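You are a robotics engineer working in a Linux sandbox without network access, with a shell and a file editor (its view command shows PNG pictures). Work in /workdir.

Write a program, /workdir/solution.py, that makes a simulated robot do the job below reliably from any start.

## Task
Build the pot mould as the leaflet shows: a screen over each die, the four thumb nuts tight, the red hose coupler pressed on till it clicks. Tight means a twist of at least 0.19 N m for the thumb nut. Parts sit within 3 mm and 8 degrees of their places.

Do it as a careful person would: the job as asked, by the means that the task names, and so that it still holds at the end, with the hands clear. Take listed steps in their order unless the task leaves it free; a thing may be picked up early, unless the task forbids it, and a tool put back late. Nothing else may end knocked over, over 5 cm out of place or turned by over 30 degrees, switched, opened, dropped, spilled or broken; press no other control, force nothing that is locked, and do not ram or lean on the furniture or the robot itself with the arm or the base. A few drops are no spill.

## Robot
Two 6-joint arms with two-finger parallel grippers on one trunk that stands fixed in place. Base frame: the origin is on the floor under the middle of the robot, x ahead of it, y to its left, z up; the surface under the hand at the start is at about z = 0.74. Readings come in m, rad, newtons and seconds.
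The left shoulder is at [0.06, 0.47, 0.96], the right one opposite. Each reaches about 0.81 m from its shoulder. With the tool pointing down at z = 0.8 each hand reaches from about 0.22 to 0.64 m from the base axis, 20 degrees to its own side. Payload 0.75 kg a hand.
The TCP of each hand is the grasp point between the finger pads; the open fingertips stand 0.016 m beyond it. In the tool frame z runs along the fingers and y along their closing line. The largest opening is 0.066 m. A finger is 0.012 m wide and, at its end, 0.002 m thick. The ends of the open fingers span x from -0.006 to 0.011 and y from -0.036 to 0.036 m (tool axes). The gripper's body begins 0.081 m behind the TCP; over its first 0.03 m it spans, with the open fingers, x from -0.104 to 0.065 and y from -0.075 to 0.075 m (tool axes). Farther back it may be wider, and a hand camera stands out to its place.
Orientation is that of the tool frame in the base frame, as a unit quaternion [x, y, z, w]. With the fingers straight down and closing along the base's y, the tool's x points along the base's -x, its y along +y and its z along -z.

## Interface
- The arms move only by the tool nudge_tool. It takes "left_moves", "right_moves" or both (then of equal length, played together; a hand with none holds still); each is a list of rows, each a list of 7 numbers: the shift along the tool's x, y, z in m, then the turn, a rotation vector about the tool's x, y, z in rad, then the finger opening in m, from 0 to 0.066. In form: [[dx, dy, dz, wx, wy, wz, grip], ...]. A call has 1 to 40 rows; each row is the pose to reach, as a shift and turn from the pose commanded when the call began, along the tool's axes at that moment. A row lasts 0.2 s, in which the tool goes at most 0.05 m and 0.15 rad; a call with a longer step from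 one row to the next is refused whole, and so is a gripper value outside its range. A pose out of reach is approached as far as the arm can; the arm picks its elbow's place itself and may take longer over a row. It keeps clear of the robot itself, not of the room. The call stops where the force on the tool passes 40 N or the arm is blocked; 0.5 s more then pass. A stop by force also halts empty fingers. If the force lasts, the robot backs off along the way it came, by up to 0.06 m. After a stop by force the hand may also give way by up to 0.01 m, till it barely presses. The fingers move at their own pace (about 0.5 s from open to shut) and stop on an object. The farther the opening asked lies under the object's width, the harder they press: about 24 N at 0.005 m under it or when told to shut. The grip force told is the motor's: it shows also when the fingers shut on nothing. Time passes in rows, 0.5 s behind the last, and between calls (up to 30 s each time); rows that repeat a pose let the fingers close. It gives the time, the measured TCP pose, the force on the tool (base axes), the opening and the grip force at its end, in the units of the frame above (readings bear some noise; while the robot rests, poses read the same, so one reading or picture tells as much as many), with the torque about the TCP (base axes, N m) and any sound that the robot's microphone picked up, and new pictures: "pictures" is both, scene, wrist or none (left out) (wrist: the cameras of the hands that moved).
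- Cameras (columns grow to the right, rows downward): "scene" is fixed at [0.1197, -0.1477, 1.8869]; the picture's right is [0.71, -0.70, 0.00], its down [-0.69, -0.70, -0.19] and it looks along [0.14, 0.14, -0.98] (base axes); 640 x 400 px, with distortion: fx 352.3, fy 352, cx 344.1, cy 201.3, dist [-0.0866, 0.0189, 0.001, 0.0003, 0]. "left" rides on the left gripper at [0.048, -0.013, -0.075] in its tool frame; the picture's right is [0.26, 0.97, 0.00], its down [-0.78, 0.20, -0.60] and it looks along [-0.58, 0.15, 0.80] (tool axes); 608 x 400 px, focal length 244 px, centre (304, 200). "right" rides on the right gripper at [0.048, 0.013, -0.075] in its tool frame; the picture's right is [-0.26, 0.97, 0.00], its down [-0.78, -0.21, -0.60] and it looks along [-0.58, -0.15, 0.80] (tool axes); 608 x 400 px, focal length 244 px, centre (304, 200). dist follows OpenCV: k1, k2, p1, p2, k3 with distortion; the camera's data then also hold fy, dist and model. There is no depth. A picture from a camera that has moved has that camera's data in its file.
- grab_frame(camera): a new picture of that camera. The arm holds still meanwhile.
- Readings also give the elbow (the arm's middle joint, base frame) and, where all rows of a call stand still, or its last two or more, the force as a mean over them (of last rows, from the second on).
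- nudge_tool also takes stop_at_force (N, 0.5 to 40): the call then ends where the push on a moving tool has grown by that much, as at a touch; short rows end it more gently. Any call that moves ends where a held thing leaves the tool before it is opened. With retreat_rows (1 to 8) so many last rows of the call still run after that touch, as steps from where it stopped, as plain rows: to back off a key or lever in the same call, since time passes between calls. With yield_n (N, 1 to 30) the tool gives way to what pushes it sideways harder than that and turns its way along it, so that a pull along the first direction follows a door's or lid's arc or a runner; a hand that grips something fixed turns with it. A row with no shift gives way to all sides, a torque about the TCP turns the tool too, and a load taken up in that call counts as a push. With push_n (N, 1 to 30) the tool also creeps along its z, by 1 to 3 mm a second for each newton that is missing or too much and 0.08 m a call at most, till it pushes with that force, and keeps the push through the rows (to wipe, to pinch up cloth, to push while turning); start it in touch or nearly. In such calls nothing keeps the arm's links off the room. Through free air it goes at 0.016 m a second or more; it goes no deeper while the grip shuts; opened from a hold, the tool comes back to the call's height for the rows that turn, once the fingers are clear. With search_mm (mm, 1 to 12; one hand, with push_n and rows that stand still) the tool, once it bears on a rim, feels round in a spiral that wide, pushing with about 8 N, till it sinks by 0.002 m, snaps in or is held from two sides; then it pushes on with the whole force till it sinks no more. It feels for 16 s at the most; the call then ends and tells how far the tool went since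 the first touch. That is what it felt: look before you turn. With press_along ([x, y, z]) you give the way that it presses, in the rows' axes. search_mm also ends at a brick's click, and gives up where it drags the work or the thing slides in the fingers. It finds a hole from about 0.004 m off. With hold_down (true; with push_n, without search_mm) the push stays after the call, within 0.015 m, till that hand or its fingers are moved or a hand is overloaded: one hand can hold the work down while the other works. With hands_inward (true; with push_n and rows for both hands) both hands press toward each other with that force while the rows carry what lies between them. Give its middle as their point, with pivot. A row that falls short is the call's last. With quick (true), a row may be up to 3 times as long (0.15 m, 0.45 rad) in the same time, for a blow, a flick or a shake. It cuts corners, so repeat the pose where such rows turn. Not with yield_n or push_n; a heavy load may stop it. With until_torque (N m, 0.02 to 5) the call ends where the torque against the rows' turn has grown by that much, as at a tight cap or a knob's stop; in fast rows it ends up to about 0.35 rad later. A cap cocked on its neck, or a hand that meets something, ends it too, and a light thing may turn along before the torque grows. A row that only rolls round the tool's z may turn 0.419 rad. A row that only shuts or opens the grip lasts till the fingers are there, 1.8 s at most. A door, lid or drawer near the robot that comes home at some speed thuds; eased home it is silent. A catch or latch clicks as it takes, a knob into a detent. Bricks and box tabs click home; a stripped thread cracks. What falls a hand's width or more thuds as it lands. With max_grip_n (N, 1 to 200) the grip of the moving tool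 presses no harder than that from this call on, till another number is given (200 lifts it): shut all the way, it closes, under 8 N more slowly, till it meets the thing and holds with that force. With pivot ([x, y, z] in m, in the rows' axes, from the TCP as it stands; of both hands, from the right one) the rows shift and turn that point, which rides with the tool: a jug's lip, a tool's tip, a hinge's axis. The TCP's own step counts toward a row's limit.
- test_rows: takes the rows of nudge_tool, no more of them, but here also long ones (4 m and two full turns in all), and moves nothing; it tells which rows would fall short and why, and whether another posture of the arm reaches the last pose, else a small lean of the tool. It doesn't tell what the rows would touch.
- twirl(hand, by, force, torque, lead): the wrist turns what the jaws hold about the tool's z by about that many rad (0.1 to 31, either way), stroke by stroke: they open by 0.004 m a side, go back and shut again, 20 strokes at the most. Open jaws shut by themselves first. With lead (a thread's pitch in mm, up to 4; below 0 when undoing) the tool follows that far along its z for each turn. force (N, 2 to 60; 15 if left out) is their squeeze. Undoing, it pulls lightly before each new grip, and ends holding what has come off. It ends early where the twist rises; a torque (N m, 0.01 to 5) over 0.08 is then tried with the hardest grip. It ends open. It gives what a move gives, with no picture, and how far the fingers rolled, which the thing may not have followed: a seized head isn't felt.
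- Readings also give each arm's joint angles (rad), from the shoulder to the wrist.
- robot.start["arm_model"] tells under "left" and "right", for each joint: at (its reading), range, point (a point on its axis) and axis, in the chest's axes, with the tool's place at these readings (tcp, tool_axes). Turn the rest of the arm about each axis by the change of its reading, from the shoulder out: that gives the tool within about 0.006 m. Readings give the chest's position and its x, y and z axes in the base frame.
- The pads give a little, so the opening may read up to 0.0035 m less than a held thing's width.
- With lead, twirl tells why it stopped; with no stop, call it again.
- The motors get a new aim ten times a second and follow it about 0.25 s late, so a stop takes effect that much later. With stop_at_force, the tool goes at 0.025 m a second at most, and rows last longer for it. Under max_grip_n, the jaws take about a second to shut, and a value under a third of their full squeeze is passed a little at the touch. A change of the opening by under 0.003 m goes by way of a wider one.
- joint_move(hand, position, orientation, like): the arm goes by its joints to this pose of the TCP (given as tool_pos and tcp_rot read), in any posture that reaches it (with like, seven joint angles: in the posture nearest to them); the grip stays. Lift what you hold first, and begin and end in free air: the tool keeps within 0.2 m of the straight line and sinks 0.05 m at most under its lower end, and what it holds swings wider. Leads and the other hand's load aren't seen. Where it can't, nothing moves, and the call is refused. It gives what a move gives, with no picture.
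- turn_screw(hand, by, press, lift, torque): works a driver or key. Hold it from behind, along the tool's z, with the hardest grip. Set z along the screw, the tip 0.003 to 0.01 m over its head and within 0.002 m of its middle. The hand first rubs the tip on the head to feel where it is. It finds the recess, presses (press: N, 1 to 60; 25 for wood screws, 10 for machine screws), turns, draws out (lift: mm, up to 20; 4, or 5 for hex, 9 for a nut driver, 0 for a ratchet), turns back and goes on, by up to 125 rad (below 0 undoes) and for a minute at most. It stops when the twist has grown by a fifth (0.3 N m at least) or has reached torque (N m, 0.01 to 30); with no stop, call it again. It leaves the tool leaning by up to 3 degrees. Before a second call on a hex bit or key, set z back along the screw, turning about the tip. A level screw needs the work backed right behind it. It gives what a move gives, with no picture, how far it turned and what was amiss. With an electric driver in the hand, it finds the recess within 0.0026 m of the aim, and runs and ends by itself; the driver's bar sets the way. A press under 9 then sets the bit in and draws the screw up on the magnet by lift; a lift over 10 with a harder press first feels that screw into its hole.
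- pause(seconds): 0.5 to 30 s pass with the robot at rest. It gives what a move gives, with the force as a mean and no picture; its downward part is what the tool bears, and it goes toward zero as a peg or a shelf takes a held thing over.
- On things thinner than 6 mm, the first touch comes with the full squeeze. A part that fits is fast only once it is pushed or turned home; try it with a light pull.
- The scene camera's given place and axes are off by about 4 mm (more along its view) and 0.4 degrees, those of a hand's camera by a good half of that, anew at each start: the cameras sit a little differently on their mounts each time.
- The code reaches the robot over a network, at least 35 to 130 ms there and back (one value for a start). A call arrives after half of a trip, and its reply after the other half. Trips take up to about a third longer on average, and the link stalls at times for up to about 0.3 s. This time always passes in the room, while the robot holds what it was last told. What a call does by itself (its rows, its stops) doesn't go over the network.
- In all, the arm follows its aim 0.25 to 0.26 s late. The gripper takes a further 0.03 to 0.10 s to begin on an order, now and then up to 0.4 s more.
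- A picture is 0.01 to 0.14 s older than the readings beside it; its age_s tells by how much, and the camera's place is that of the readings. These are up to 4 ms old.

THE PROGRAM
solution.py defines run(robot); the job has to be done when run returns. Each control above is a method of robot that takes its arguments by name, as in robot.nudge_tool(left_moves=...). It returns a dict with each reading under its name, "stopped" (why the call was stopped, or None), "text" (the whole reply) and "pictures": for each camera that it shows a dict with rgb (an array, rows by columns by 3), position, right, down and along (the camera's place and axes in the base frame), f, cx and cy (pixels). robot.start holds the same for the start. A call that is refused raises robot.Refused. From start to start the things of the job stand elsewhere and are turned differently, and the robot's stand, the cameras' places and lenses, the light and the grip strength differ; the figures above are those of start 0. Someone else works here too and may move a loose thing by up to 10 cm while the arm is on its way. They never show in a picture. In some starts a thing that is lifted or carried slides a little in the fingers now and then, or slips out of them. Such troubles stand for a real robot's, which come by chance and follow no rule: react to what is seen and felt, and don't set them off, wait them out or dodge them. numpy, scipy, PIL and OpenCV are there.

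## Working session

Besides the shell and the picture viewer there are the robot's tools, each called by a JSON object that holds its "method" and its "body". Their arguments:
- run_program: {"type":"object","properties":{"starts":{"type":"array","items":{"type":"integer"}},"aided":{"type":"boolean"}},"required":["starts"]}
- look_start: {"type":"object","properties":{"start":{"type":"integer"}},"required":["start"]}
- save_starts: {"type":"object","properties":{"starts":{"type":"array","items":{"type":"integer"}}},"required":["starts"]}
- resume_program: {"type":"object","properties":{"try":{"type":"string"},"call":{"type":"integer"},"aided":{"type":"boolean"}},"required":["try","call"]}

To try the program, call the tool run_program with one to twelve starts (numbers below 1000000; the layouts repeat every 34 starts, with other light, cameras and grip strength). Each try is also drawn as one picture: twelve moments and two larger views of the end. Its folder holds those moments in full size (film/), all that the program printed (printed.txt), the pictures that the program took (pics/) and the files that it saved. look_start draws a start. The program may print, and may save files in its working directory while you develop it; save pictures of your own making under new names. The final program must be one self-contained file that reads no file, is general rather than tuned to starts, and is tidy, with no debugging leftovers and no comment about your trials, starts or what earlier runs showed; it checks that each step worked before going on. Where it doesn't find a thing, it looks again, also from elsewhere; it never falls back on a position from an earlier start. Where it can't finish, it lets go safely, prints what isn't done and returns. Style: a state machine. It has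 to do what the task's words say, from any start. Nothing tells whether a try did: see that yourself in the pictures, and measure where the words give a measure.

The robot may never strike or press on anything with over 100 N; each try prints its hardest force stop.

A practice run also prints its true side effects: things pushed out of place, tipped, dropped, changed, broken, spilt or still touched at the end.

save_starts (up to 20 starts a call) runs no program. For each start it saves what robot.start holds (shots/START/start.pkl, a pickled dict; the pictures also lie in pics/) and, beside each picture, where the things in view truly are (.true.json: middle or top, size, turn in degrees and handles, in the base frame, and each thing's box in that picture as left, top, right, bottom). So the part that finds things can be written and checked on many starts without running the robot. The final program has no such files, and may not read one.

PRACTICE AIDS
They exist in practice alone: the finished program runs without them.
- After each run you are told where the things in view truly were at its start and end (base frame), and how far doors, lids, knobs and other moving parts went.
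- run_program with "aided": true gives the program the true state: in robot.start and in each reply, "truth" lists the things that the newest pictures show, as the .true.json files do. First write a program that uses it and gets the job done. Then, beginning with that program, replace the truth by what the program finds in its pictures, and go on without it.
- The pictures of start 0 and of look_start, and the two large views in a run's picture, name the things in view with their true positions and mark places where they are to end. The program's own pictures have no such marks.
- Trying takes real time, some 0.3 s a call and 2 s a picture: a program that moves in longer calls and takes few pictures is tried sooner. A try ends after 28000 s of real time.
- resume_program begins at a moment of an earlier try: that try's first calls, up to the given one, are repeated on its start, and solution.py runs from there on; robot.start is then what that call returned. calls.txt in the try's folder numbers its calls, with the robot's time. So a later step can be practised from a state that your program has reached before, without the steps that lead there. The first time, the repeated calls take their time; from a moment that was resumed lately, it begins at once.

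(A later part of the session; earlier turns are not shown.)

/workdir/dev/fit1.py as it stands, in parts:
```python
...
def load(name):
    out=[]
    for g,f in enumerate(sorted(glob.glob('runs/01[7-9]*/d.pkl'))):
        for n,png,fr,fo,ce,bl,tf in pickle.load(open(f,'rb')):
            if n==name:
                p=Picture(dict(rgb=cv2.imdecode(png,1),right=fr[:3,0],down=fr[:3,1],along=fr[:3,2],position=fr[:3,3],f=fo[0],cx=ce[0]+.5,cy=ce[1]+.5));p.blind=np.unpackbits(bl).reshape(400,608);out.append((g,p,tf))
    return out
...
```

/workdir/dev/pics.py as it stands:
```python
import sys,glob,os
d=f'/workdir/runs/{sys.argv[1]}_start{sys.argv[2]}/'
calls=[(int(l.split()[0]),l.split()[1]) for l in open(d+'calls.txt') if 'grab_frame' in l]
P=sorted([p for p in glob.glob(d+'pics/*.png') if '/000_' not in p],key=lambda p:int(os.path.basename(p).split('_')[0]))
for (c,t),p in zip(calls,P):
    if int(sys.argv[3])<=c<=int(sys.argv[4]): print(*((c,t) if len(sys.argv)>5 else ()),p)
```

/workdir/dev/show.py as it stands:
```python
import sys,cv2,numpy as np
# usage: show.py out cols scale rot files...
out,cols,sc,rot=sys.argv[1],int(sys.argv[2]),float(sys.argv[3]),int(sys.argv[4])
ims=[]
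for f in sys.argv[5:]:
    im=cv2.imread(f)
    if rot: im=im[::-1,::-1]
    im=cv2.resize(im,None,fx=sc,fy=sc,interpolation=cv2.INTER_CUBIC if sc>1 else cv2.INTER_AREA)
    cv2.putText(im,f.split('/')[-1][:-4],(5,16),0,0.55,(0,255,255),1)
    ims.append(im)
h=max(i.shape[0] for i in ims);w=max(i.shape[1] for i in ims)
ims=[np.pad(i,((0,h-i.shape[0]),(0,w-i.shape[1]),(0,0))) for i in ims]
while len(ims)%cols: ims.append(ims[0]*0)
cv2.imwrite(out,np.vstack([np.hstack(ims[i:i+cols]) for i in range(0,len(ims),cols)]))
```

{"method": "run_program", "body": {"starts": [234,235,236,237,238,239,240,241,242,243,257,267]}}

```text
start 234: the program ran to its end; ended at 2081 s after 1378 calls; force stops 0; side effects: none; picture: runs/030_start234/film.png
truly, at the start (base frame, m): round die middle [0.466, 0.26, 0.757], turned 74.0 degrees; round screen middle [0.64, -0.127, 0.758], turned -51.0 degrees; round die middle [0.55, 0.168, 0.757], turned 69.0 degrees; round screen middle [0.475, -0.523, 0.758], turned 91.0 degrees; round die middle [0.384, 0.118, 0.757], turned -28.0 degrees; round screen middle [0.388, -0.469, 0.758], turned 50.0 degrees; round-hole clamp bar middle [0.663, 0.386, 0.745], turned -15.0 degrees; square die middle [0.316, 0.369, 0.757], turned -96.0 degrees; square screen middle [0.322, -0.123, 0.758], turned 125.0 degrees; square die middle [0.409, 0.4, 0.757], turned 81.0 degrees; square screen middle [0.321, -0.215, 0.758], turned 148.0 degrees; square die middle [0.635, 0.171, 0.757], turned -126.0 degrees; square screen middle [0.707, -0.281, 0.758], turned -105.0 degrees; square-hole clamp bar middle [0.536, -0.35, 0.745], turned -92.0 degrees; thumb nut middle [0.367, -0.054, 0.754], turned 117.0 degrees; thumb nut middle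 [0.313, 0.008, 0.754], turned -138.0 degrees
truly, at the end (base frame, m): round screen middle [0.527, 0.039, 0.79], turned -35.0 degrees; round screen middle [0.526, -0.019, 0.79], turned -179.0 degrees; round screen middle [0.527, -0.08, 0.79], turned 139.0 degrees; round-hole clamp bar middle [0.526, -0.02, 0.779], turned -90.0 degrees; square screen middle [0.462, -0.021, 0.79], turned 90.0 degrees; square screen middle [0.463, -0.08, 0.79], turned 180.0 degrees; square screen middle [0.462, 0.04, 0.79], turned 0.0 degrees; square-hole clamp bar middle [0.462, -0.02, 0.779], turned -90.0 degrees; thumb nut middle [0.527, 0.096, 0.798], turned 99.0 degrees; thumb nut middle [0.527, -0.136, 0.798], turned -119.0 degrees; thumb nut middle [0.463, 0.096, 0.798], turned -102.0 degrees; thumb nut middle [0.463, -0.136, 0.798], turned -171.0 degrees; hose coupler middle [0.589, -0.02, 0.787], turned 99.0 degrees
The mould is built.

start 235: the program ran to its end; ended at 2060 s after 1370 calls; force stops 0; side effects: none; picture: runs/030_start235/film.png
truly, at the start (base frame, m): round die middle [0.623, 0.332, 0.757], turned 178.0 degrees; round screen middle [0.616, -0.1, 0.758], turned 99.0 degrees; round die middle [0.316, 0.179, 0.757], turned 135.0 degrees; round screen middle [0.443, -0.297, 0.758], turned 130.0 degrees; round die middle [0.318, 0.421, 0.757], turned 133.0 degrees; round screen middle [0.592, -0.358, 0.758], turned 77.0 degrees; round-hole clamp bar middle [0.62, 0.451, 0.745], turned 3.0 degrees; square die middle [0.5, 0.363, 0.757], turned 61.0 degrees; square screen middle [0.353, -0.166, 0.758], turned -60.0 degrees; square die middle [0.616, 0.182, 0.757], turned 86.0 degrees; square screen middle [0.475, -0.448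, 0.758], turned 112.0 degrees; square die middle [0.431, 0.261, 0.757], turned -39.0 degrees; square screen middle [0.359, -0.45, 0.758], turned -123.0 degrees; square-hole clamp bar middle [0.643, -0.231, 0.745], turned -15.0 degrees; thumb nut middle [0.497, 0.294, 0.754], turned -115.0 degrees; thumb nut middle [0.442, 0.372, 0.754], turned -31.0 degrees
truly, at the end (base frame, m): round screen middle [0.526, 0.021, 0.79], turned 79.0 degrees; round screen middle [0.527, 0.139, 0.79], turned -108.0 degrees; round screen middle [0.527, 0.081, 0.79], turned -178.0 degrees; round-hole clamp bar middle [0.528, 0.081, 0.779], turned -90.0 degrees; square screen middle [0.464, 0.08, 0.79], turned -90.0 degrees; square screen middle [0.463, 0.019, 0.79], turned -90.0 degrees; square screen middle [0.463, 0.139, 0.79], turned 0.0 degrees; square-hole clamp bar middle [0.464, 0.079, 0.779], turned 90.0 degrees; thumb nut middle [0.527, 0.196, 0.798], turned 7.0 degrees; thumb nut middle [0.463, 0.196, 0.798], turned 87.0 degrees; thumb nut middle [0.463, -0.036, 0.798], turned 48.0 degrees; thumb nut middle [0.527, -0.036, 0.798], turned 71.0 degrees; hose coupler middle [0.589, 0.08, 0.787], turned 114.0 degrees
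grasp, round screen: it is not as it seemed from above
The mould is built.

start 236: the program ran to its end; ended at 2236 s after 1478 calls; force stops 0; side effects: none; picture: runs/030_start236/film.png
truly, at the start (base frame, m): round die middle [0.395, 0.31, 0.757], turned 46.0 degrees; round screen middle [0.318, -0.107, 0.758], turned 120.0 degrees; round die middle [0.369, 0.01, 0.757], turned -85.0 degrees; round screen middle [0.356, -0.424, 0.758], turned -4.0 degrees; round die middle [0.61, 0.333, 0.757], turned -113.0 degrees; round screen middle [0.76, -0.347, 0.758], turned 57.0 degrees; round-hole clamp bar middle [0.537, 0.347, 0.745], turned -89.0 degrees; square die middle [0.29, 0.107, 0.757], turned 168.0 degrees; square screen middle [0.344, -0.194, 0.758], turned 96.0 degrees; square die middle [0.388, 0.439, 0.757], turned -50.0 degrees; square screen middle [0.309, -0.335, 0.758], turned -104.0 degrees; square die middle [0.351, 0.215, 0.757], turned -175.0 degrees; square screen middle [0.427, -0.272, 0.758], turned -176.0 degrees; square-hole clamp bar middle [0.516, -0.369, 0.745], turned -87.0 degrees; thumb nut middle [0.299, 0.345, 0.754], turned 176.0 degrees; thumb nut middle [0.37, 0.074, 0.754], turned 92.0 degrees
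truly, at the end (base frame, m): round screen middle [0.527, -0.021, 0.79], turned 164.0 degrees; round screen middle [0.527, 0.041, 0.79], turned 41.0 degrees; round-hole clamp bar middle [0.526, -0.02, 0.779], turned -90.0 degrees; square screen middle [0.462, 0.04, 0.79], turned 90.0 degrees; square screen middle [0.463, -0.079, 0.79], turned 180.0 degrees; square screen middle [0.462, -0.02, 0.79], turned 90.0 degrees; square-hole clamp bar middle [0.462, -0.019, 0.779], turned -90.0 degrees; thumb nut middle [0.463, 0.096, 0.798], turned -86.0 degrees; thumb nut middle [0.527, 0.096, 0.798], turned 145.0 degrees
The mould is built.

start 237: the program ran to its end; ended at 1977 s after 1332 calls; force stops 0; side effects: none; picture: runs/030_start237/film.png
truly, at the start (base frame, m): round die middle [0.366, 0.231, 0.757], turned 106.0 degrees; round screen middle [0.597, -0.192, 0.758], turned -101.0 degrees; round die middle [0.373, 0.458, 0.757], turned 175.0 degrees; round screen middle [0.355, -0.189, 0.758], turned -80.0 degrees; round die middle [0.621, 0.228, 0.757], turned 165.0 degrees; round screen middle [0.33, -0.4, 0.758], turned -62.0 degrees; round-hole clamp bar middle [0.537, 0.31, 0.745], turned -94.0 degrees; square die middle [0.374, 0.312, 0.757], turned 177.0 degrees; square screen middle [0.467, -0.226, 0.758], turned -120.0 degrees; square die middle [0.422, 0.39, 0.757], turned -116.0 degrees; square screen middle [0.42, -0.559, 0.758], turned -75.0 degrees; square die middle [0.316, -0.096, 0.757], turned -35.0 degrees; square screen middle [0.424, -0.313, 0.758], turned 79.0 degrees; square-hole clamp bar middle [0.58, -0.37, 0.745], turned -100.0 degrees; thumb nut middle [0.58, -0.087, 0.754], turned -80.0 degrees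; thumb nut middle [0.312, -0.033, 0.754], turned -160.0 degrees
truly, at the end (base frame, m): round screen middle [0.527, -0.021, 0.79], turned -56.0 degrees; round screen middle [0.527, 0.039, 0.79], turned -125.0 degrees; round screen middle [0.527, -0.081, 0.79], turned -124.0 degrees; round-hole clamp bar middle [0.526, -0.02, 0.779], turned -90.0 degrees; square screen middle [0.463, -0.02, 0.79], turned 0.0 degrees; square screen middle [0.463, -0.08, 0.79], turned 0.0 degrees; square screen middle [0.463, 0.04, 0.79], turned 90.0 degrees; square-hole clamp bar middle [0.462, -0.02, 0.779], turned -90.0 degrees; thumb nut middle [0.527, -0.136, 0.798], turned 23.0 degrees; thumb nut middle [0.527, 0.096, 0.798], turned 123.0 degrees; thumb nut middle [0.463, 0.096, 0.798], turned 178.0 degrees; thumb nut middle [0.463, -0.136, 0.798], turned 33.0 degrees; hose coupler middle [0.589, -0.02, 0.787], turned 159.0 degrees
The mould is built.

start 238: the program ran to its end; ended at 2002 s after 1271 calls; force stops 0; side effects: none; picture: runs/030_start238/film.png
truly, at the start (base frame, m): round die middle [0.597, 0.214, 0.757], turned -51.0 degrees; round screen middle [0.287, -0.46, 0.758], turned -173.0 degrees; round die middle [0.383, 0.383, 0.757], turned 14.0 degrees; round screen middle [0.456, -0.393, 0.758], turned -97.0 degrees; round die middle [0.273, 0.328, 0.757], turned -56.0 degrees; round screen middle [0.369, -0.38, 0.758], turned 140.0 degrees; round-hole clamp bar middle [0.595, 0.442, 0.745], turned -138.0 degrees; square die middle [0.473, 0.249, 0.757], turned -3.0 degrees; square screen middle [0.356, -0.195, 0.758], turned 74.0 degrees; square die middle [0.348, 0.555, 0.757], turned -160.0 degrees; square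 screen middle [0.276, -0.222, 0.758], turned -72.0 degrees; square die middle [0.405, 0.266, 0.757], turned 105.0 degrees; square screen middle [0.276, -0.365, 0.758], turned -99.0 degrees; square-hole clamp bar middle [0.575, -0.225, 0.745], turned -69.0 degrees; thumb nut middle [0.33, 0.239, 0.754], turned -40.0 degrees; thumb nut middle [0.335, 0.06, 0.754], turned 40.0 degrees
truly, at the end (base frame, m): round screen middle [0.477, -0.03, 0.79], turned -57.0 degrees; round screen middle [0.478, 0.03, 0.79], turned -11.0 degrees; round screen middle [0.477, 0.089, 0.79], turned -89.0 degrees; round-hole clamp bar middle [0.478, 0.03, 0.779], turned 90.0 degrees; square screen middle [0.413, 0.03, 0.79], turned -180.0 degrees; square screen middle [0.414, -0.03, 0.79], turned 0.0 degrees; square screen middle [0.413, 0.09, 0.79], turned 91.0 degrees; square-hole clamp bar middle [0.414, 0.03, 0.779], turned -90.0 degrees; thumb nut middle [0.413, 0.146, 0.798], turned 99.0 degrees; thumb nut middle [0.477, -0.086, 0.798], turned -11.0 degrees; thumb nut middle [0.477, 0.146, 0.798], turned 140.0 degrees; thumb nut middle [0.413, -0.086, 0.798], turned -39.0 degrees; hose coupler middle [0.539, 0.03, 0.787], turned 21.0 degrees
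The mould is built.

start 239: the program ran to its end; ended at 2169 s after 1424 calls; force stops 0; side effects: none; picture: runs/030_start239/film.png
truly, at the start (base frame, m): round die middle [0.5, 0.42, 0.757], turned 117.0 degrees; round screen middle [0.374, -0.286, 0.758], turned -129.0 degrees; round die middle [0.523, 0.323, 0.757], turned 167.0 degrees; round screen middle [0.626, -0.334, 0.758], turned 55.0 degrees; round die middle [0.495, 0.19, 0.757], turned -19.0 degrees; round screen middle [0.417, -0.556, 0.758], turned -159.0 degrees; round-hole clamp bar middle [0.626, 0.29, 0.745], turned 73.0 degrees; square die middle [0.326, 0.159, 0.757], turned -11.0 degrees; square screen middle [0.32, -0.033, 0.758], turned -157.0 degrees; square die middle [0.402, 0.226, 0.757], turned 63.0 degrees; square screen middle [0.454, -0.423, 0.758], turned -65.0 degrees; square die middle [0.632, 0.021, 0.757], turned -47.0 degrees; square screen middle [0.354, -0.418, 0.758], turned -129.0 degrees; square-hole clamp bar middle [0.544, -0.351, 0.745], turned -89.0 degrees; thumb nut middle [0.409, -0.101, 0.754], turned 112.0 degrees; thumb nut middle [0.305, 0.044, 0.754], turned 35.0 degrees
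truly, at the end (base frame, m): round screen middle [0.526, 0.04, 0.79], turned -44.0 degrees; round screen middle [0.527, -0.02, 0.79], turned 83.0 degrees; round screen middle [0.527, -0.08, 0.79], turned -43.0 degrees; round-hole clamp bar middle [0.526, -0.02, 0.779], turned 90.0 degrees; square screen middle [0.462, -0.019, 0.79], turned -180.0 degrees; square screen middle [0.462, 0.039, 0.79], turned 90.0 degrees; square screen middle [0.462, -0.081, 0.79], turned 0.0 degrees; square-hole clamp bar middle [0.462, -0.02, 0.779], turned -90.0 degrees; thumb nut middle [0.527, -0.136, 0.798], turned -157.0 degrees; thumb nut middle [0.527, 0.096, 0.798], turned -56.0 degrees; thumb nut middle [0.463, 0.096, 0.798], turned 62.0 degrees; thumb nut middle [0.463, -0.136, 0.798], turned -6.0 degrees; hose coupler middle [0.589, -0.02, 0.787], turned 88.0 degrees
grasp, round screen: it is not as it seemed from above
screw, thumb nut: the fingers did not close on it
The mould is built.

start 240: the program ran to its end; ended at 2038 s after 1405 calls; force stops 0; side effects: none; picture: runs/030_start240/film.png
truly, at the start (base frame, m): round die middle [0.328, 0.224, 0.757], turned -15.0 degrees; round screen middle [0.663, 0.072, 0.758], turned 78.0 degrees; round die middle [0.364, 0.453, 0.757], turned 67.0 degrees; round screen middle [0.375, 0.011, 0.758], turned 114.0 degrees; round die middle [0.404, 0.237, 0.757], turned -28.0 degrees; round screen middle [0.45, -0.312, 0.758], turned 126.0 degrees; round-hole clamp bar middle [0.654, 0.407, 0.745], turned -168.0 degrees; square die middle [0.369, 0.57, 0.757], turned -124.0 degrees; square screen middle [0.438, -0.225, 0.758], turned -166.0 degrees; square die middle [0.345, 0.321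, 0.757], turned -52.0 degrees; square screen middle [0.35, -0.177, 0.758], turned -95.0 degrees; square die middle [0.588, 0.307, 0.757], turned -157.0 degrees; square screen middle [0.353, -0.272, 0.758], turned 6.0 degrees; square-hole clamp bar middle [0.585, -0.263, 0.745], turned 116.0 degrees; thumb nut middle [0.518, 0.297, 0.754], turned -11.0 degrees; thumb nut middle [0.44, -0.114, 0.754], turned -91.0 degrees
truly, at the end (base frame, m): round screen middle [0.528, 0.08, 0.79], turned 18.0 degrees; round screen middle [0.527, 0.021, 0.79], turned 160.0 degrees; round screen middle [0.526, 0.141, 0.79], turned 96.0 degrees; round-hole clamp bar middle [0.528, 0.081, 0.779], turned 90.0 degrees; square screen middle [0.464, 0.02, 0.79], turned -180.0 degrees; square screen middle [0.463, 0.08, 0.79], turned 0.0 degrees; square screen middle [0.463, 0.14, 0.79], turned 90.0 degrees; square-hole clamp bar middle [0.464, 0.079, 0.779], turned -90.0 degrees; thumb nut middle [0.463, 0.196, 0.798], turned 2.0 degrees; thumb nut middle [0.527, -0.036, 0.798], turned 150.0 degrees; thumb nut middle [0.527, 0.196, 0.798], turned 51.0 degrees; thumb nut middle [0.463, -0.036, 0.798], turned -100.0 degrees; hose coupler middle [0.589, 0.08, 0.787], turned -42.0 degrees
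grasp, square die: it is not as it seemed from above
The mould is built.

start 241: the program ran to its end; ended at 2009 s after 1327 calls; force stops 0; side effects: none; picture: runs/030_start241/film.png
truly, at the start (base frame, m): round die middle [0.373, 0.092, 0.757], turned -51.0 degrees; round screen middle [0.481, -0.217, 0.758], turned -153.0 degrees; round die middle [0.444, 0.326, 0.757], turned -83.0 degrees; round screen middle [0.374, -0.313, 0.758], turned 87.0 degrees; round die middle [0.307, 0.5, 0.757], turned 60.0 degrees; round screen middle [0.372, -0.401, 0.758], turned 139.0 degrees; round-hole clamp bar middle [0.559, 0.38, 0.745], turned -84.0 degrees; square die middle [0.385, 0.184, 0.757], turned -108.0 degrees; square screen middle [0.335, -0.232, 0.758], turned -64.0 degrees; square die middle [0.419, 0.562, 0.757], turned -116.0 degrees; square screen middle [0.376, -0.027, 0.758], turned -177.0 degrees; square die middle [0.378, 0.438, 0.757], turned -167.0 degrees; square screen middle [0.374, -0.138, 0.758], turned -104.0 degrees; square-hole clamp bar middle [0.606, -0.263, 0.745], turned 94.0 degrees; thumb nut middle [0.325, 0.383, 0.754], turned -141.0 degrees; thumb nut middle [0.637, 0.313, 0.754], turned 6.0 degrees
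truly, at the end (base frame, m): round screen middle [0.528, -0.031, 0.79], turned -93.0 degrees; round screen middle [0.528, 0.03, 0.79], turned 176.0 degrees; round screen middle [0.527, 0.09, 0.79], turned 168.0 degrees; round-hole clamp bar middle [0.528, 0.029, 0.779], turned -90.0 degrees; square screen middle [0.463, 0.09, 0.79], turned 90.0 degrees; square screen middle [0.463, -0.029, 0.79], turned 180.0 degrees; square screen middle [0.464, 0.03, 0.79], turned 0.0 degrees; square-hole clamp bar middle [0.464, 0.03, 0.779], turned 90.0 degrees; thumb nut middle [0.463, 0.146, 0.798], turned -12.0 degrees; thumb nut middle [0.527, 0.146, 0.798], turned 21.0 degrees; thumb nut middle [0.463, -0.086, 0.798], turned -106.0 degrees; thumb nut middle [0.527, -0.086, 0.798], turned 64.0 degrees; hose coupler middle [0.589, 0.03, 0.787], turned 70.0 degrees
grasp, square screen: it is not as it seemed from above
The mould is built.

start 242: the program ran to its end; ended at 2009 s after 1367 calls; force stops 0; side effects: none; picture: runs/030_start242/film.png
truly, at the start (base frame, m): round die middle [0.345, 0.451, 0.757], turned -120.0 degrees; round screen middle [0.645, -0.455, 0.758], turned 52.0 degrees; round die middle [0.464, 0.236, 0.757], turned 81.0 degrees; round screen middle [0.444, -0.439, 0.758], turned -84.0 degrees; round die middle [0.368, 0.305, 0.757], turned 53.0 degrees; round-hole clamp bar middle [0.614, 0.326, 0.745], turned -126.0 degrees; square die middle [0.332, 0.167, 0.757], turned -143.0 degrees; square screen middle [0.511, -0.337, 0.758], turned 141.0 degrees; square die middle [0.38, -0.066, 0.757], turned 26.0 degrees; square screen middle [0.328, -0.343, 0.758], turned -16.0 degrees; square die middle [0.311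, -0.181, 0.757], turned 81.0 degrees; square screen middle [0.399, -0.558, 0.758], turned 147.0 degrees; square-hole clamp bar middle [0.621, -0.25, 0.745], turned 104.0 degrees; thumb nut middle [0.38, 0.064, 0.754], turned -154.0 degrees; thumb nut middle [0.582, 0.098, 0.754], turned 119.0 degrees; thumb nut middle [0.346, -0.252, 0.754], turned 4.0 degrees
truly, at the end (base frame, m): round screen middle [0.527, -0.01, 0.79], turned 127.0 degrees; round screen middle [0.528, -0.13, 0.79], turned -129.0 degrees; round screen middle [0.527, -0.07, 0.79], turned 11.0 degrees; round-hole clamp bar middle [0.526, -0.07, 0.779], turned -90.0 degrees; square screen middle [0.462, -0.009, 0.79], turned -90.0 degrees; square screen middle [0.462, -0.13, 0.79], turned 90.0 degrees; square screen middle [0.462, -0.07, 0.79], turned -180.0 degrees; square-hole clamp bar middle [0.462, -0.069, 0.779], turned 90.0 degrees; thumb nut middle [0.463, 0.046, 0.798], turned -152.0 degrees; thumb nut middle [0.527, 0.046, 0.798], turned 61.0 degrees; thumb nut middle [0.463, -0.186, 0.798], turned -41.0 degrees; thumb nut middle [0.527, -0.186, 0.798], turned -68.0 degrees; hose coupler middle [0.589, -0.07, 0.787], turned 166.0 degrees
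grasp, square die: it is not as it seemed from above
The mould is built.

start 243: the program ran to its end; ended at 2289 s after 1521 calls; force stops 0; side effects: none; picture: runs/030_start243/film.png
truly, at the start (base frame, m): round die middle [0.615, 0.232, 0.757], turned 129.0 degrees; round screen middle [0.418, -0.174, 0.758], turned -19.0 degrees; round die middle [0.367, 0.408, 0.757], turned -71.0 degrees; round screen middle [0.331, -0.157, 0.758], turned -85.0 degrees; round die middle [0.363, 0.505, 0.757], turned -159.0 degrees; round screen middle [0.472, -0.438, 0.758], turned 104.0 degrees; round-hole clamp bar middle [0.522, 0.345, 0.745], turned -89.0 degrees; square die middle [0.475, 0.524, 0.757], turned 115.0 degrees; square screen middle [0.353, -0.493, 0.758], turned 180.0 degrees; square die middle [0.393, 0.238, 0.757], turned -147.0 degrees; square screen middle [0.334, -0.262, 0.758], turned -156.0 degrees; square die middle [0.313, 0.26, 0.757], turned 76.0 degrees; square screen middle [0.388, -0.354, 0.758], turned 7.0 degrees; square-hole clamp bar middle [0.6, -0.389, 0.745], turned 115.0 degrees; thumb nut middle [0.305, 0.352, 0.754], turned -148.0 degrees; thumb nut middle [0.412, -0.095, 0.754], turned -167.0 degrees
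truly, at the end (base frame, m): round screen middle [0.528, 0.03, 0.79], turned 56.0 degrees; round screen middle [0.527, -0.029, 0.79], turned -68.0 degrees; round screen middle [0.527, 0.09, 0.79], turned 178.0 degrees; round-hole clamp bar middle [0.528, 0.03, 0.779], turned -90.0 degrees; square screen middle [0.463, 0.03, 0.79], turned 0.0 degrees; square screen middle [0.463, -0.03, 0.79], turned 90.0 degrees; square screen middle [0.463, 0.09, 0.79], turned 90.0 degrees; square-hole clamp bar middle [0.464, 0.03, 0.779], turned -90.0 degrees; thumb nut middle [0.463, 0.146, 0.798], turned -5.0 degrees; thumb nut middle [0.527, -0.086, 0.798], turned 171.0 degrees; thumb nut middle [0.527, 0.146, 0.798], turned 20.0 degrees; thumb nut middle [0.463, -0.086, 0.798], turned -170.0 degrees; hose coupler middle [0.589, 0.03, 0.787], turned -19.0 degrees
grasp, round die: the left arm fell short: stopped in row 7 (left hand): the held thing left the tool; the commanded pose is now the measured one
grasp, square die: the left arm fell short: stopped in row 7 (left hand): the held thing left the tool; the commanded pose is now the measured one
grasp, round screen: the right arm fell short: stopped in row 7 (right hand): the held thing left the tool; the commanded pose is now the measured one
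grasp, square screen: it is not as it seemed from above
grasp, square screen: the right arm fell short: stopped in row 7 (right hand): the held thing left the tool; the commanded pose is now the measured one
The mould is built.

start 257: the program ran to its end; ended at 2514 s after 1691 calls; force stops 0; side effects: none; picture: runs/030_start257/film.png
truly, at the start (base frame, m): round die middle [0.664, 0.252, 0.757], turned -48.0 degrees; round screen middle [0.37, -0.033, 0.758], turned 75.0 degrees; round die middle [0.321, 0.265, 0.757], turned -165.0 degrees; round screen middle [0.415, -0.435, 0.758], turned 125.0 degrees; round die middle [0.406, 0.407, 0.757], turned -117.0 degrees; round screen middle [0.313, -0.453, 0.758], turned -92.0 degrees; round-hole clamp bar middle [0.6, 0.512, 0.745], turned -88.0 degrees; square die middle [0.319, 0.198, 0.757], turned -19.0 degrees; square screen middle [0.342, -0.118, 0.758], turned 11.0 degrees; square die middle [0.462, 0.304, 0.757], turned -140.0 degrees; square screen middle [0.322, -0.199, 0.758], turned 176.0 degrees; square die middle [0.4, 0.151, 0.757], turned 1.0 degrees; square screen middle [0.406, -0.357, 0.758], turned -4.0 degrees; square-hole clamp bar middle [0.577, -0.208, 0.745], turned -112.0 degrees; thumb nut middle [0.591, -0.036, 0.754], turned 117.0 degrees; thumb nut middle [0.306, 0.108, 0.754], turned -85.0 degrees
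truly, at the end (base frame, m): round screen middle [0.527, 0.02, 0.79], turned 74.0 degrees; round screen middle [0.527, 0.08, 0.79], turned 106.0 degrees; round screen middle [0.527, 0.14, 0.79], turned -104.0 degrees; round-hole clamp bar middle [0.527, 0.08, 0.779], turned 90.0 degrees; square screen middle [0.464, 0.02, 0.79], turned 90.0 degrees; square screen middle [0.463, 0.141, 0.79], turned -180.0 degrees; square screen middle [0.464, 0.08, 0.79], turned 0.0 degrees; square-hole clamp bar middle [0.464, 0.081, 0.779], turned -90.0 degrees; thumb nut middle [0.463, -0.036, 0.798], turned 114.0 degrees; thumb nut middle [0.527, -0.036, 0.798], turned -110.0 degrees; thumb nut middle [0.463, 0.196, 0.798], turned 167.0 degrees; thumb nut middle [0.527, 0.196, 0.798], turned 58.0 degrees; hose coupler middle [0.589, 0.08, 0.787], turned -40.0 degrees
insert, square die: it does not go down to its seat
carry, round screen: the left arm fell short: stopped in row 9 (left hand): the held thing left the tool; the commanded pose is now the measured one
The mould is built.

start 267: the program ran to its end; ended at 2016 s after 1407 calls; force stops 0; side effects: none; picture: runs/030_start267/film.png
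truly, at the start (base frame, m): round die middle [0.615, 0.276, 0.757], turned 162.0 degrees; round screen middle [0.375, 0.038, 0.758], turned 32.0 degrees; round die middle [0.31, 0.683, 0.757], turned -101.0 degrees; round screen middle [0.428, -0.067, 0.758], turned -25.0 degrees; round die middle [0.338, 0.386, 0.757], turned 3.0 degrees; round screen middle [0.437, -0.163, 0.758], turned 111.0 degrees; round-hole clamp bar middle [0.636, 0.624, 0.745], turned 60.0 degrees; square die middle [0.317, 0.487, 0.757], turned 127.0 degrees; square screen middle [0.56, -0.016, 0.758], turned 19.0 degrees; square die middle [0.425, 0.584, 0.757], turned -21.0 degrees; square screen middle [0.355, -0.147, 0.758], turned 5.0 degrees; square die middle [0.586, 0.433, 0.757], turned -160.0 degrees; square screen middle [0.425, -0.359, 0.758], turned -33.0 degrees; square-hole clamp bar middle [0.641, -0.219, 0.745], turned -63.0 degrees; thumb nut middle [0.333, 0.191, 0.754], turned 155.0 degrees; thumb nut middle [0.458, 0.022, 0.754], turned -57.0 degrees
truly, at the end (base frame, m): round screen middle [0.526, 0.12, 0.79], turned 92.0 degrees; round screen middle [0.527, 0.18, 0.79], turned -25.0 degrees; round screen middle [0.527, 0.241, 0.79], turned 110.0 degrees; round-hole clamp bar middle [0.527, 0.18, 0.779], turned -90.0 degrees; square screen middle [0.464, 0.18, 0.79], turned 1.0 degrees; square screen middle [0.464, 0.119, 0.79], turned 90.0 degrees; square screen middle [0.464, 0.239, 0.79], turned 0.0 degrees; square-hole clamp bar middle [0.464, 0.179, 0.779], turned -90.0 degrees; thumb nut middle [0.527, 0.064, 0.798], turned -78.0 degrees; thumb nut middle [0.527, 0.296, 0.798], turned -121.0 degrees; thumb nut middle [0.463, 0.296, 0.798], turned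 13.0 degrees; thumb nut middle [0.463, 0.064, 0.798], turned -64.0 degrees; hose coupler middle [0.589, 0.18, 0.787], turned -115.0 degrees
The mould is built.
```

View /workdir/runs/030_start236/film.png

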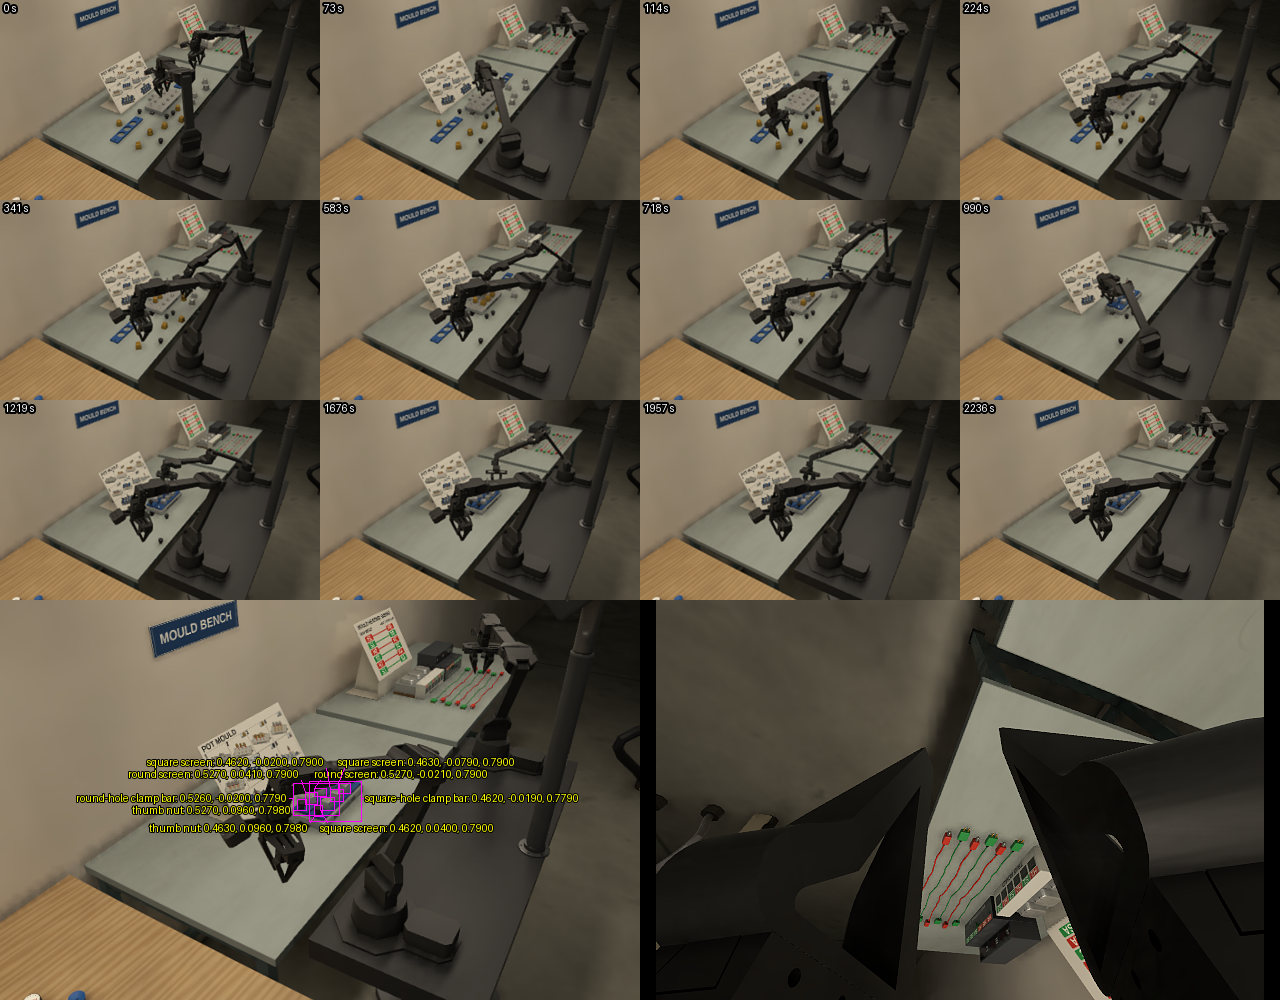

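```bash
cd /workdir && cat > dev/ends.py <<'E'
import sys,glob,cv2,numpy as np
ims=[]
for d in sorted(glob.glob(f'/workdir/runs/{sys.argv[1]}_start*/')):
    F=sorted(glob.glob(d+'film/*.png'));a,b=(cv2.imread(F[i]) for i in (0,-1))
    ga,gb=(cv2.cvtColor(x,cv2.COLOR_BGR2GRAY) for x in (a,b))
    im=cv2.resize(np.dstack([gb,gb,ga]),(512,320),interpolation=cv2.INTER_AREA)
    cv2.putText(im,d.split('_start')[1][:-1],(5,18),0,.6,(0,255,255),2);ims.append(im)
while len(ims)%3:ims.append(ims[0]*0)
cv2.imwrite('/workdir/tmp/a.png',np.vstack([np.hstack(ims[i:i+3]) for i in range(0,len(ims),3)]))
E
python3 dev/ends.py 030
```

```text
(no output)
```

View /workdir/tmp/a.png

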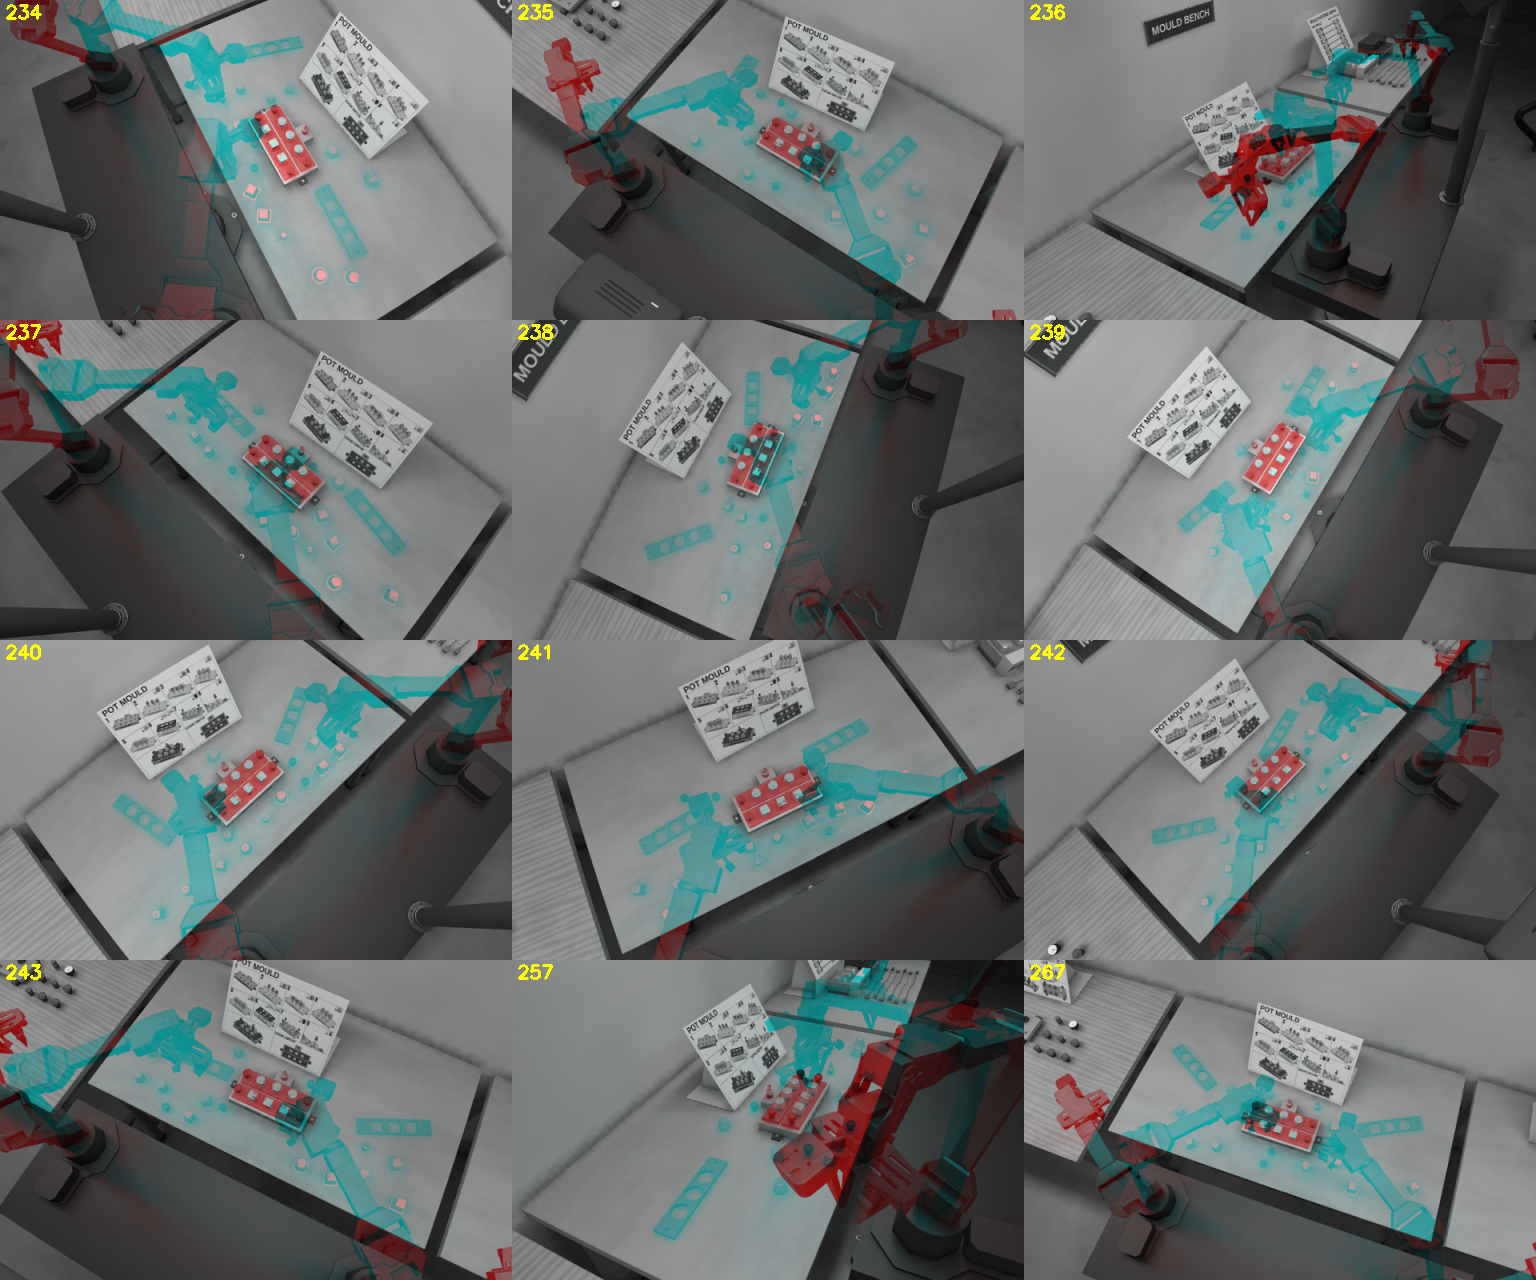

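```bash
cd /workdir && python3 dev/show.py tmp/b.png 2 1.2 1 $(python3 dev/pics.py 030 236 1420 1500 | tail -8 | sed -n '1p;5p;6p;8p'); ls shots | wc -l; python3 - <<'E'
import glob,json,numpy as np
P={}
for f in glob.glob('shots/*/pics/000_scene.json')+glob.glob('runs/*/pics/000_scene.json'):
    s=int(f.split('/')[1].split('start')[-1]) if f.split('/')[1].split('start')[-1].isdigit() else None
    if s is None: continue
    D=json.load(open(f));P[s]=(np.round(D['position'],2),np.round(D['along'],2),round(D['f']))
for s in sorted(P,key=lambda s:P[s][0][1]):print(s,s%34,*P[s])
E
```

```text
41
11 11 [-0.46 -1.05  2.06] [ 0.47  0.55 -0.69] 526
209 5 [-0.09 -0.98  1.84] [ 0.4   0.6  -0.69] 526
226 22 [-0.03 -0.68  2.01] [ 0.34  0.46 -0.82] 526
79 11 [ 0.08 -0.42  2.2 ] [ 0.26  0.25 -0.93] 506
30 30 [ 0.06 -0.42  2.18] [ 0.27  0.25 -0.93] 526
234 30 [ 0.26 -0.42  1.85] [ 0.16  0.3  -0.94] 415
213 9 [ 0.04 -0.36  2.22] [ 0.24  0.26 -0.93] 482
230 26 [ 0.06 -0.35  2.27] [ 0.18  0.13 -0.97] 447
9 9 [ 0.24 -0.34  1.9 ] [ 0.13  0.3  -0.95] 323
16 16 [ 0.37 -0.34  1.89] [ 0.16  0.24 -0.96] 419
237 33 [ 0.13 -0.32  1.87] [ 0.26  0.25 -0.93] 423
26 26 [ 0.03 -0.31  2.27] [ 0.21  0.11 -0.97] 477
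203 33 [ 0.1  -0.31  1.86] [ 0.3   0.24 -0.92] 442
19 19 [ 0.03 -0.27  2.25] [ 0.23  0.22 -0.95] 526
110 8 [ 0.18 -0.24  1.92] [ 0.12  0.12 -0.99] 398
212 8 [-0.07 -0.23  2.21] [ 0.32  0.11 -0.94] 526
200 30 [ 0.12 -0.22  1.86] [ 0.28  0.13 -0.95] 452
235 31 [-0.05 -0.22  2.2 ] [ 0.31  0.2  -0.93] 526
243 5 [ 0.02 -0.21  1.92] [ 0.32  0.16 -0.93] 459
229 25 [ 0.01 -0.19  2.27] [ 0.29  0.1  -0.95] 526
28 28 [ 0.19 -0.18  1.87] [ 0.15  0.26 -0.96] 388
217 13 [ 0.12 -0.17  1.86] [ 0.26  0.17 -0.95] 375
5 5 [ 0.04 -0.15  1.94] [ 0.31  0.12 -0.94] 480
0 0 [ 0.12 -0.15  1.89] [ 0.14  0.14 -0.98] 352
4 4 [ 0.19 -0.15  1.95] [ 0.24  0.1  -0.97] 486
121 19 [-0.02 -0.15  2.26] [ 0.3   0.14 -0.94] 526
211 7 [ 0.12 -0.12  1.92] [ 0.28  0.06 -0.96] 526
205 1 [ 0.08 -0.12  2.24] [ 0.25  0.05 -0.97] 526
35 1 [ 0.12 -0.11  1.88] [ 0.29  0.1  -0.95] 459
18 18 [ 0.23 -0.11  1.93] [ 0.24  0.12 -0.96] 488
15 15 [ 0.21 -0.11  1.94] [ 0.1   0.04 -0.99] 394
40 6 [ 0.04 -0.11  2.29] [ 0.24  0.01 -0.97] 526
216 12 [ 0.05 -0.1   2.24] [ 0.28  0.07 -0.96] 526
1 1 [ 0.02 -0.09  2.22] [ 0.29  0.03 -0.96] 526
228 24 [ 0.21 -0.09  1.96] [ 0.2  -0.02 -0.98] 500
267 29 [-0.09 -0.09  2.25] [ 0.38  0.13 -0.91] 526
108 6 [ 0.19 -0.09  1.97] [ 0.18  0.   -0.98] 506
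208 4 [ 0.18 -0.07  1.96] [ 0.23  0.02 -0.97] 464
122 20 [ 0.13 -0.06  2.25] [ 0.22  0.04 -0.97] 526
33 33 [-0.1  -0.05  2.19] [ 0.37  0.   -0.93] 526
25 25 [ 0.19 -0.04  1.96] [ 0.14 -0.02 -0.99] 443
219 15 [-0.06 -0.04  2.24] [ 0.3  -0.   -0.95] 526
210 6 [-0.1  -0.03  2.25] [ 0.35 -0.02 -0.94] 526
232 28 [ 0.08 -0.03  2.23] [ 0.24  0.06 -0.97] 526
231 27 [ 0.22 -0.01  1.98] [ 0.1   0.02 -0.99] 390
17 17 [ 0.19 -0.    1.89] [ 0.24  0.05 -0.97] 473
222 18 [0.08 0.   2.26] [ 0.24  0.02 -0.97] 526
221 17 [0.07 0.01 1.85] [ 0.35  0.06 -0.93] 494
223 19 [0.16 0.02 1.97] [ 0.21  0.03 -0.98] 492
127 25 [-0.06  0.02  2.26] [ 0.29 -0.03 -0.96] 526
31 31 [0.21 0.03 1.93] [ 0.12 -0.04 -0.99] 404
32 32 [-0.08  0.04  2.15] [ 0.36 -0.03 -0.93] 526
24 24 [0.24 0.05 1.94] [ 0.16 -0.15 -0.98] 476
220 16 [0.23 0.05 1.93] [ 0.26 -0.02 -0.97] 526
120 18 [0.27 0.05 1.94] [ 0.15 -0.03 -0.99] 482
201 31 [0.18 0.05 1.92] [ 0.14 -0.05 -0.99] 386
68 0 [-0.01  0.06  2.23] [ 0.26 -0.   -0.97] 526
103 1 [0.04 0.07 2.22] [ 0.27 -0.06 -0.96] 526
206 2 [0.22 0.08 1.93] [ 0.17  0.02 -0.98] 440
207 3 [-0.03  0.08  2.21] [ 0.32 -0.   -0.95] 526
113 11 [-0.1   0.09  2.2 ] [ 0.41 -0.06 -0.91] 526
23 23 [0.23 0.1  1.94] [ 0.16 -0.11 -0.98] 404
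202 32 [0.21 0.12 1.87] [ 0.2  -0.09 -0.98] 403
45 11 [0.13 0.14 1.91] [ 0.28 -0.16 -0.95] 447
118 16 [0.09 0.14 2.25] [ 0.3  -0.06 -0.95] 526
3 3 [0.09 0.16 2.25] [ 0.26 -0.06 -0.96] 526
218 14 [0.21 0.16 1.92] [ 0.14 -0.12 -0.98] 403
225 21 [0.05 0.16 2.25] [ 0.23 -0.08 -0.97] 526
242 4 [0.12 0.17 1.92] [ 0.19 -0.21 -0.96] 374
7 7 [0.02 0.18 2.24] [ 0.23 -0.14 -0.96] 526
13 13 [0.03 0.19 2.22] [ 0.29 -0.06 -0.95] 526
241 3 [0.12 0.19 1.89] [ 0.29 -0.15 -0.94] 440
53 19 [0.04 0.19 2.3 ] [ 0.28 -0.07 -0.96] 526
227 23 [0.18 0.19 1.91] [ 0.21 -0.2  -0.96] 424
6 6 [0.02 0.2  2.26] [ 0.29 -0.14 -0.95] 526
10 10 [0.27 0.2  1.9 ] [ 0.24 -0.18 -0.95] 458
204 0 [0.16 0.2  1.9 ] [ 0.1  -0.15 -0.98] 386
239 1 [0.24 0.2  1.87] [ 0.1  -0.17 -0.98] 357
21 21 [0.12 0.21 1.9 ] [ 0.27 -0.19 -0.94] 493
224 20 [0.28 0.21 1.91] [ 0.14 -0.19 -0.97] 395
27 27 [-0.    0.24  2.3 ] [ 0.26 -0.11 -0.96] 526
8 8 [0.09 0.25 2.22] [ 0.2  -0.19 -0.96] 454
112 10 [0.2  0.25 1.87] [ 0.3  -0.21 -0.93] 484
54 20 [0.1  0.26 1.85] [ 0.29 -0.25 -0.92] 463
14 14 [0.16 0.27 1.89] [ 0.19 -0.21 -0.96] 414
114 12 [0.2  0.27 1.88] [ 0.22 -0.22 -0.95] 384
52 18 [0.27 0.28 1.9 ] [ 0.11 -0.24 -0.97] 374
215 11 [-0.01  0.28  2.21] [ 0.28 -0.16 -0.95] 526
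20 20 [0.22 0.31 1.88] [ 0.2  -0.26 -0.94] 401
240 2 [0.11 0.31 1.88] [ 0.23 -0.22 -0.95] 428
36 2 [0.27 0.32 1.92] [ 0.09 -0.2  -0.98] 367
34 0 [0.16 0.32 1.88] [ 0.12 -0.24 -0.96] 365
22 22 [0.01 0.33 2.24] [ 0.25 -0.14 -0.96] 516
238 0 [0.18 0.34 1.87] [ 0.09 -0.24 -0.97] 370
131 29 [-0.09  0.38  2.27] [ 0.32 -0.16 -0.93] 526
29 29 [0.04 0.41 1.93] [ 0.29 -0.21 -0.93] 440
233 29 [0.05 0.41 1.93] [ 0.28 -0.21 -0.94] 433
2 2 [0.21 0.42 1.88] [ 0.14 -0.27 -0.95] 383
214 10 [0.09 0.68 1.56] [ 0.37 -0.6  -0.71] 451
12 12 [0.06 0.86 1.91] [ 0.27 -0.56 -0.78] 487
124 22 [0.31 0.87 1.6 ] [ 0.12 -0.67 -0.73] 363
257 19 [0.15 0.97 1.47] [ 0.31 -0.71 -0.63] 461
236 32 [-0.31  1.3   1.77] [ 0.41 -0.73 -0.55] 526
```

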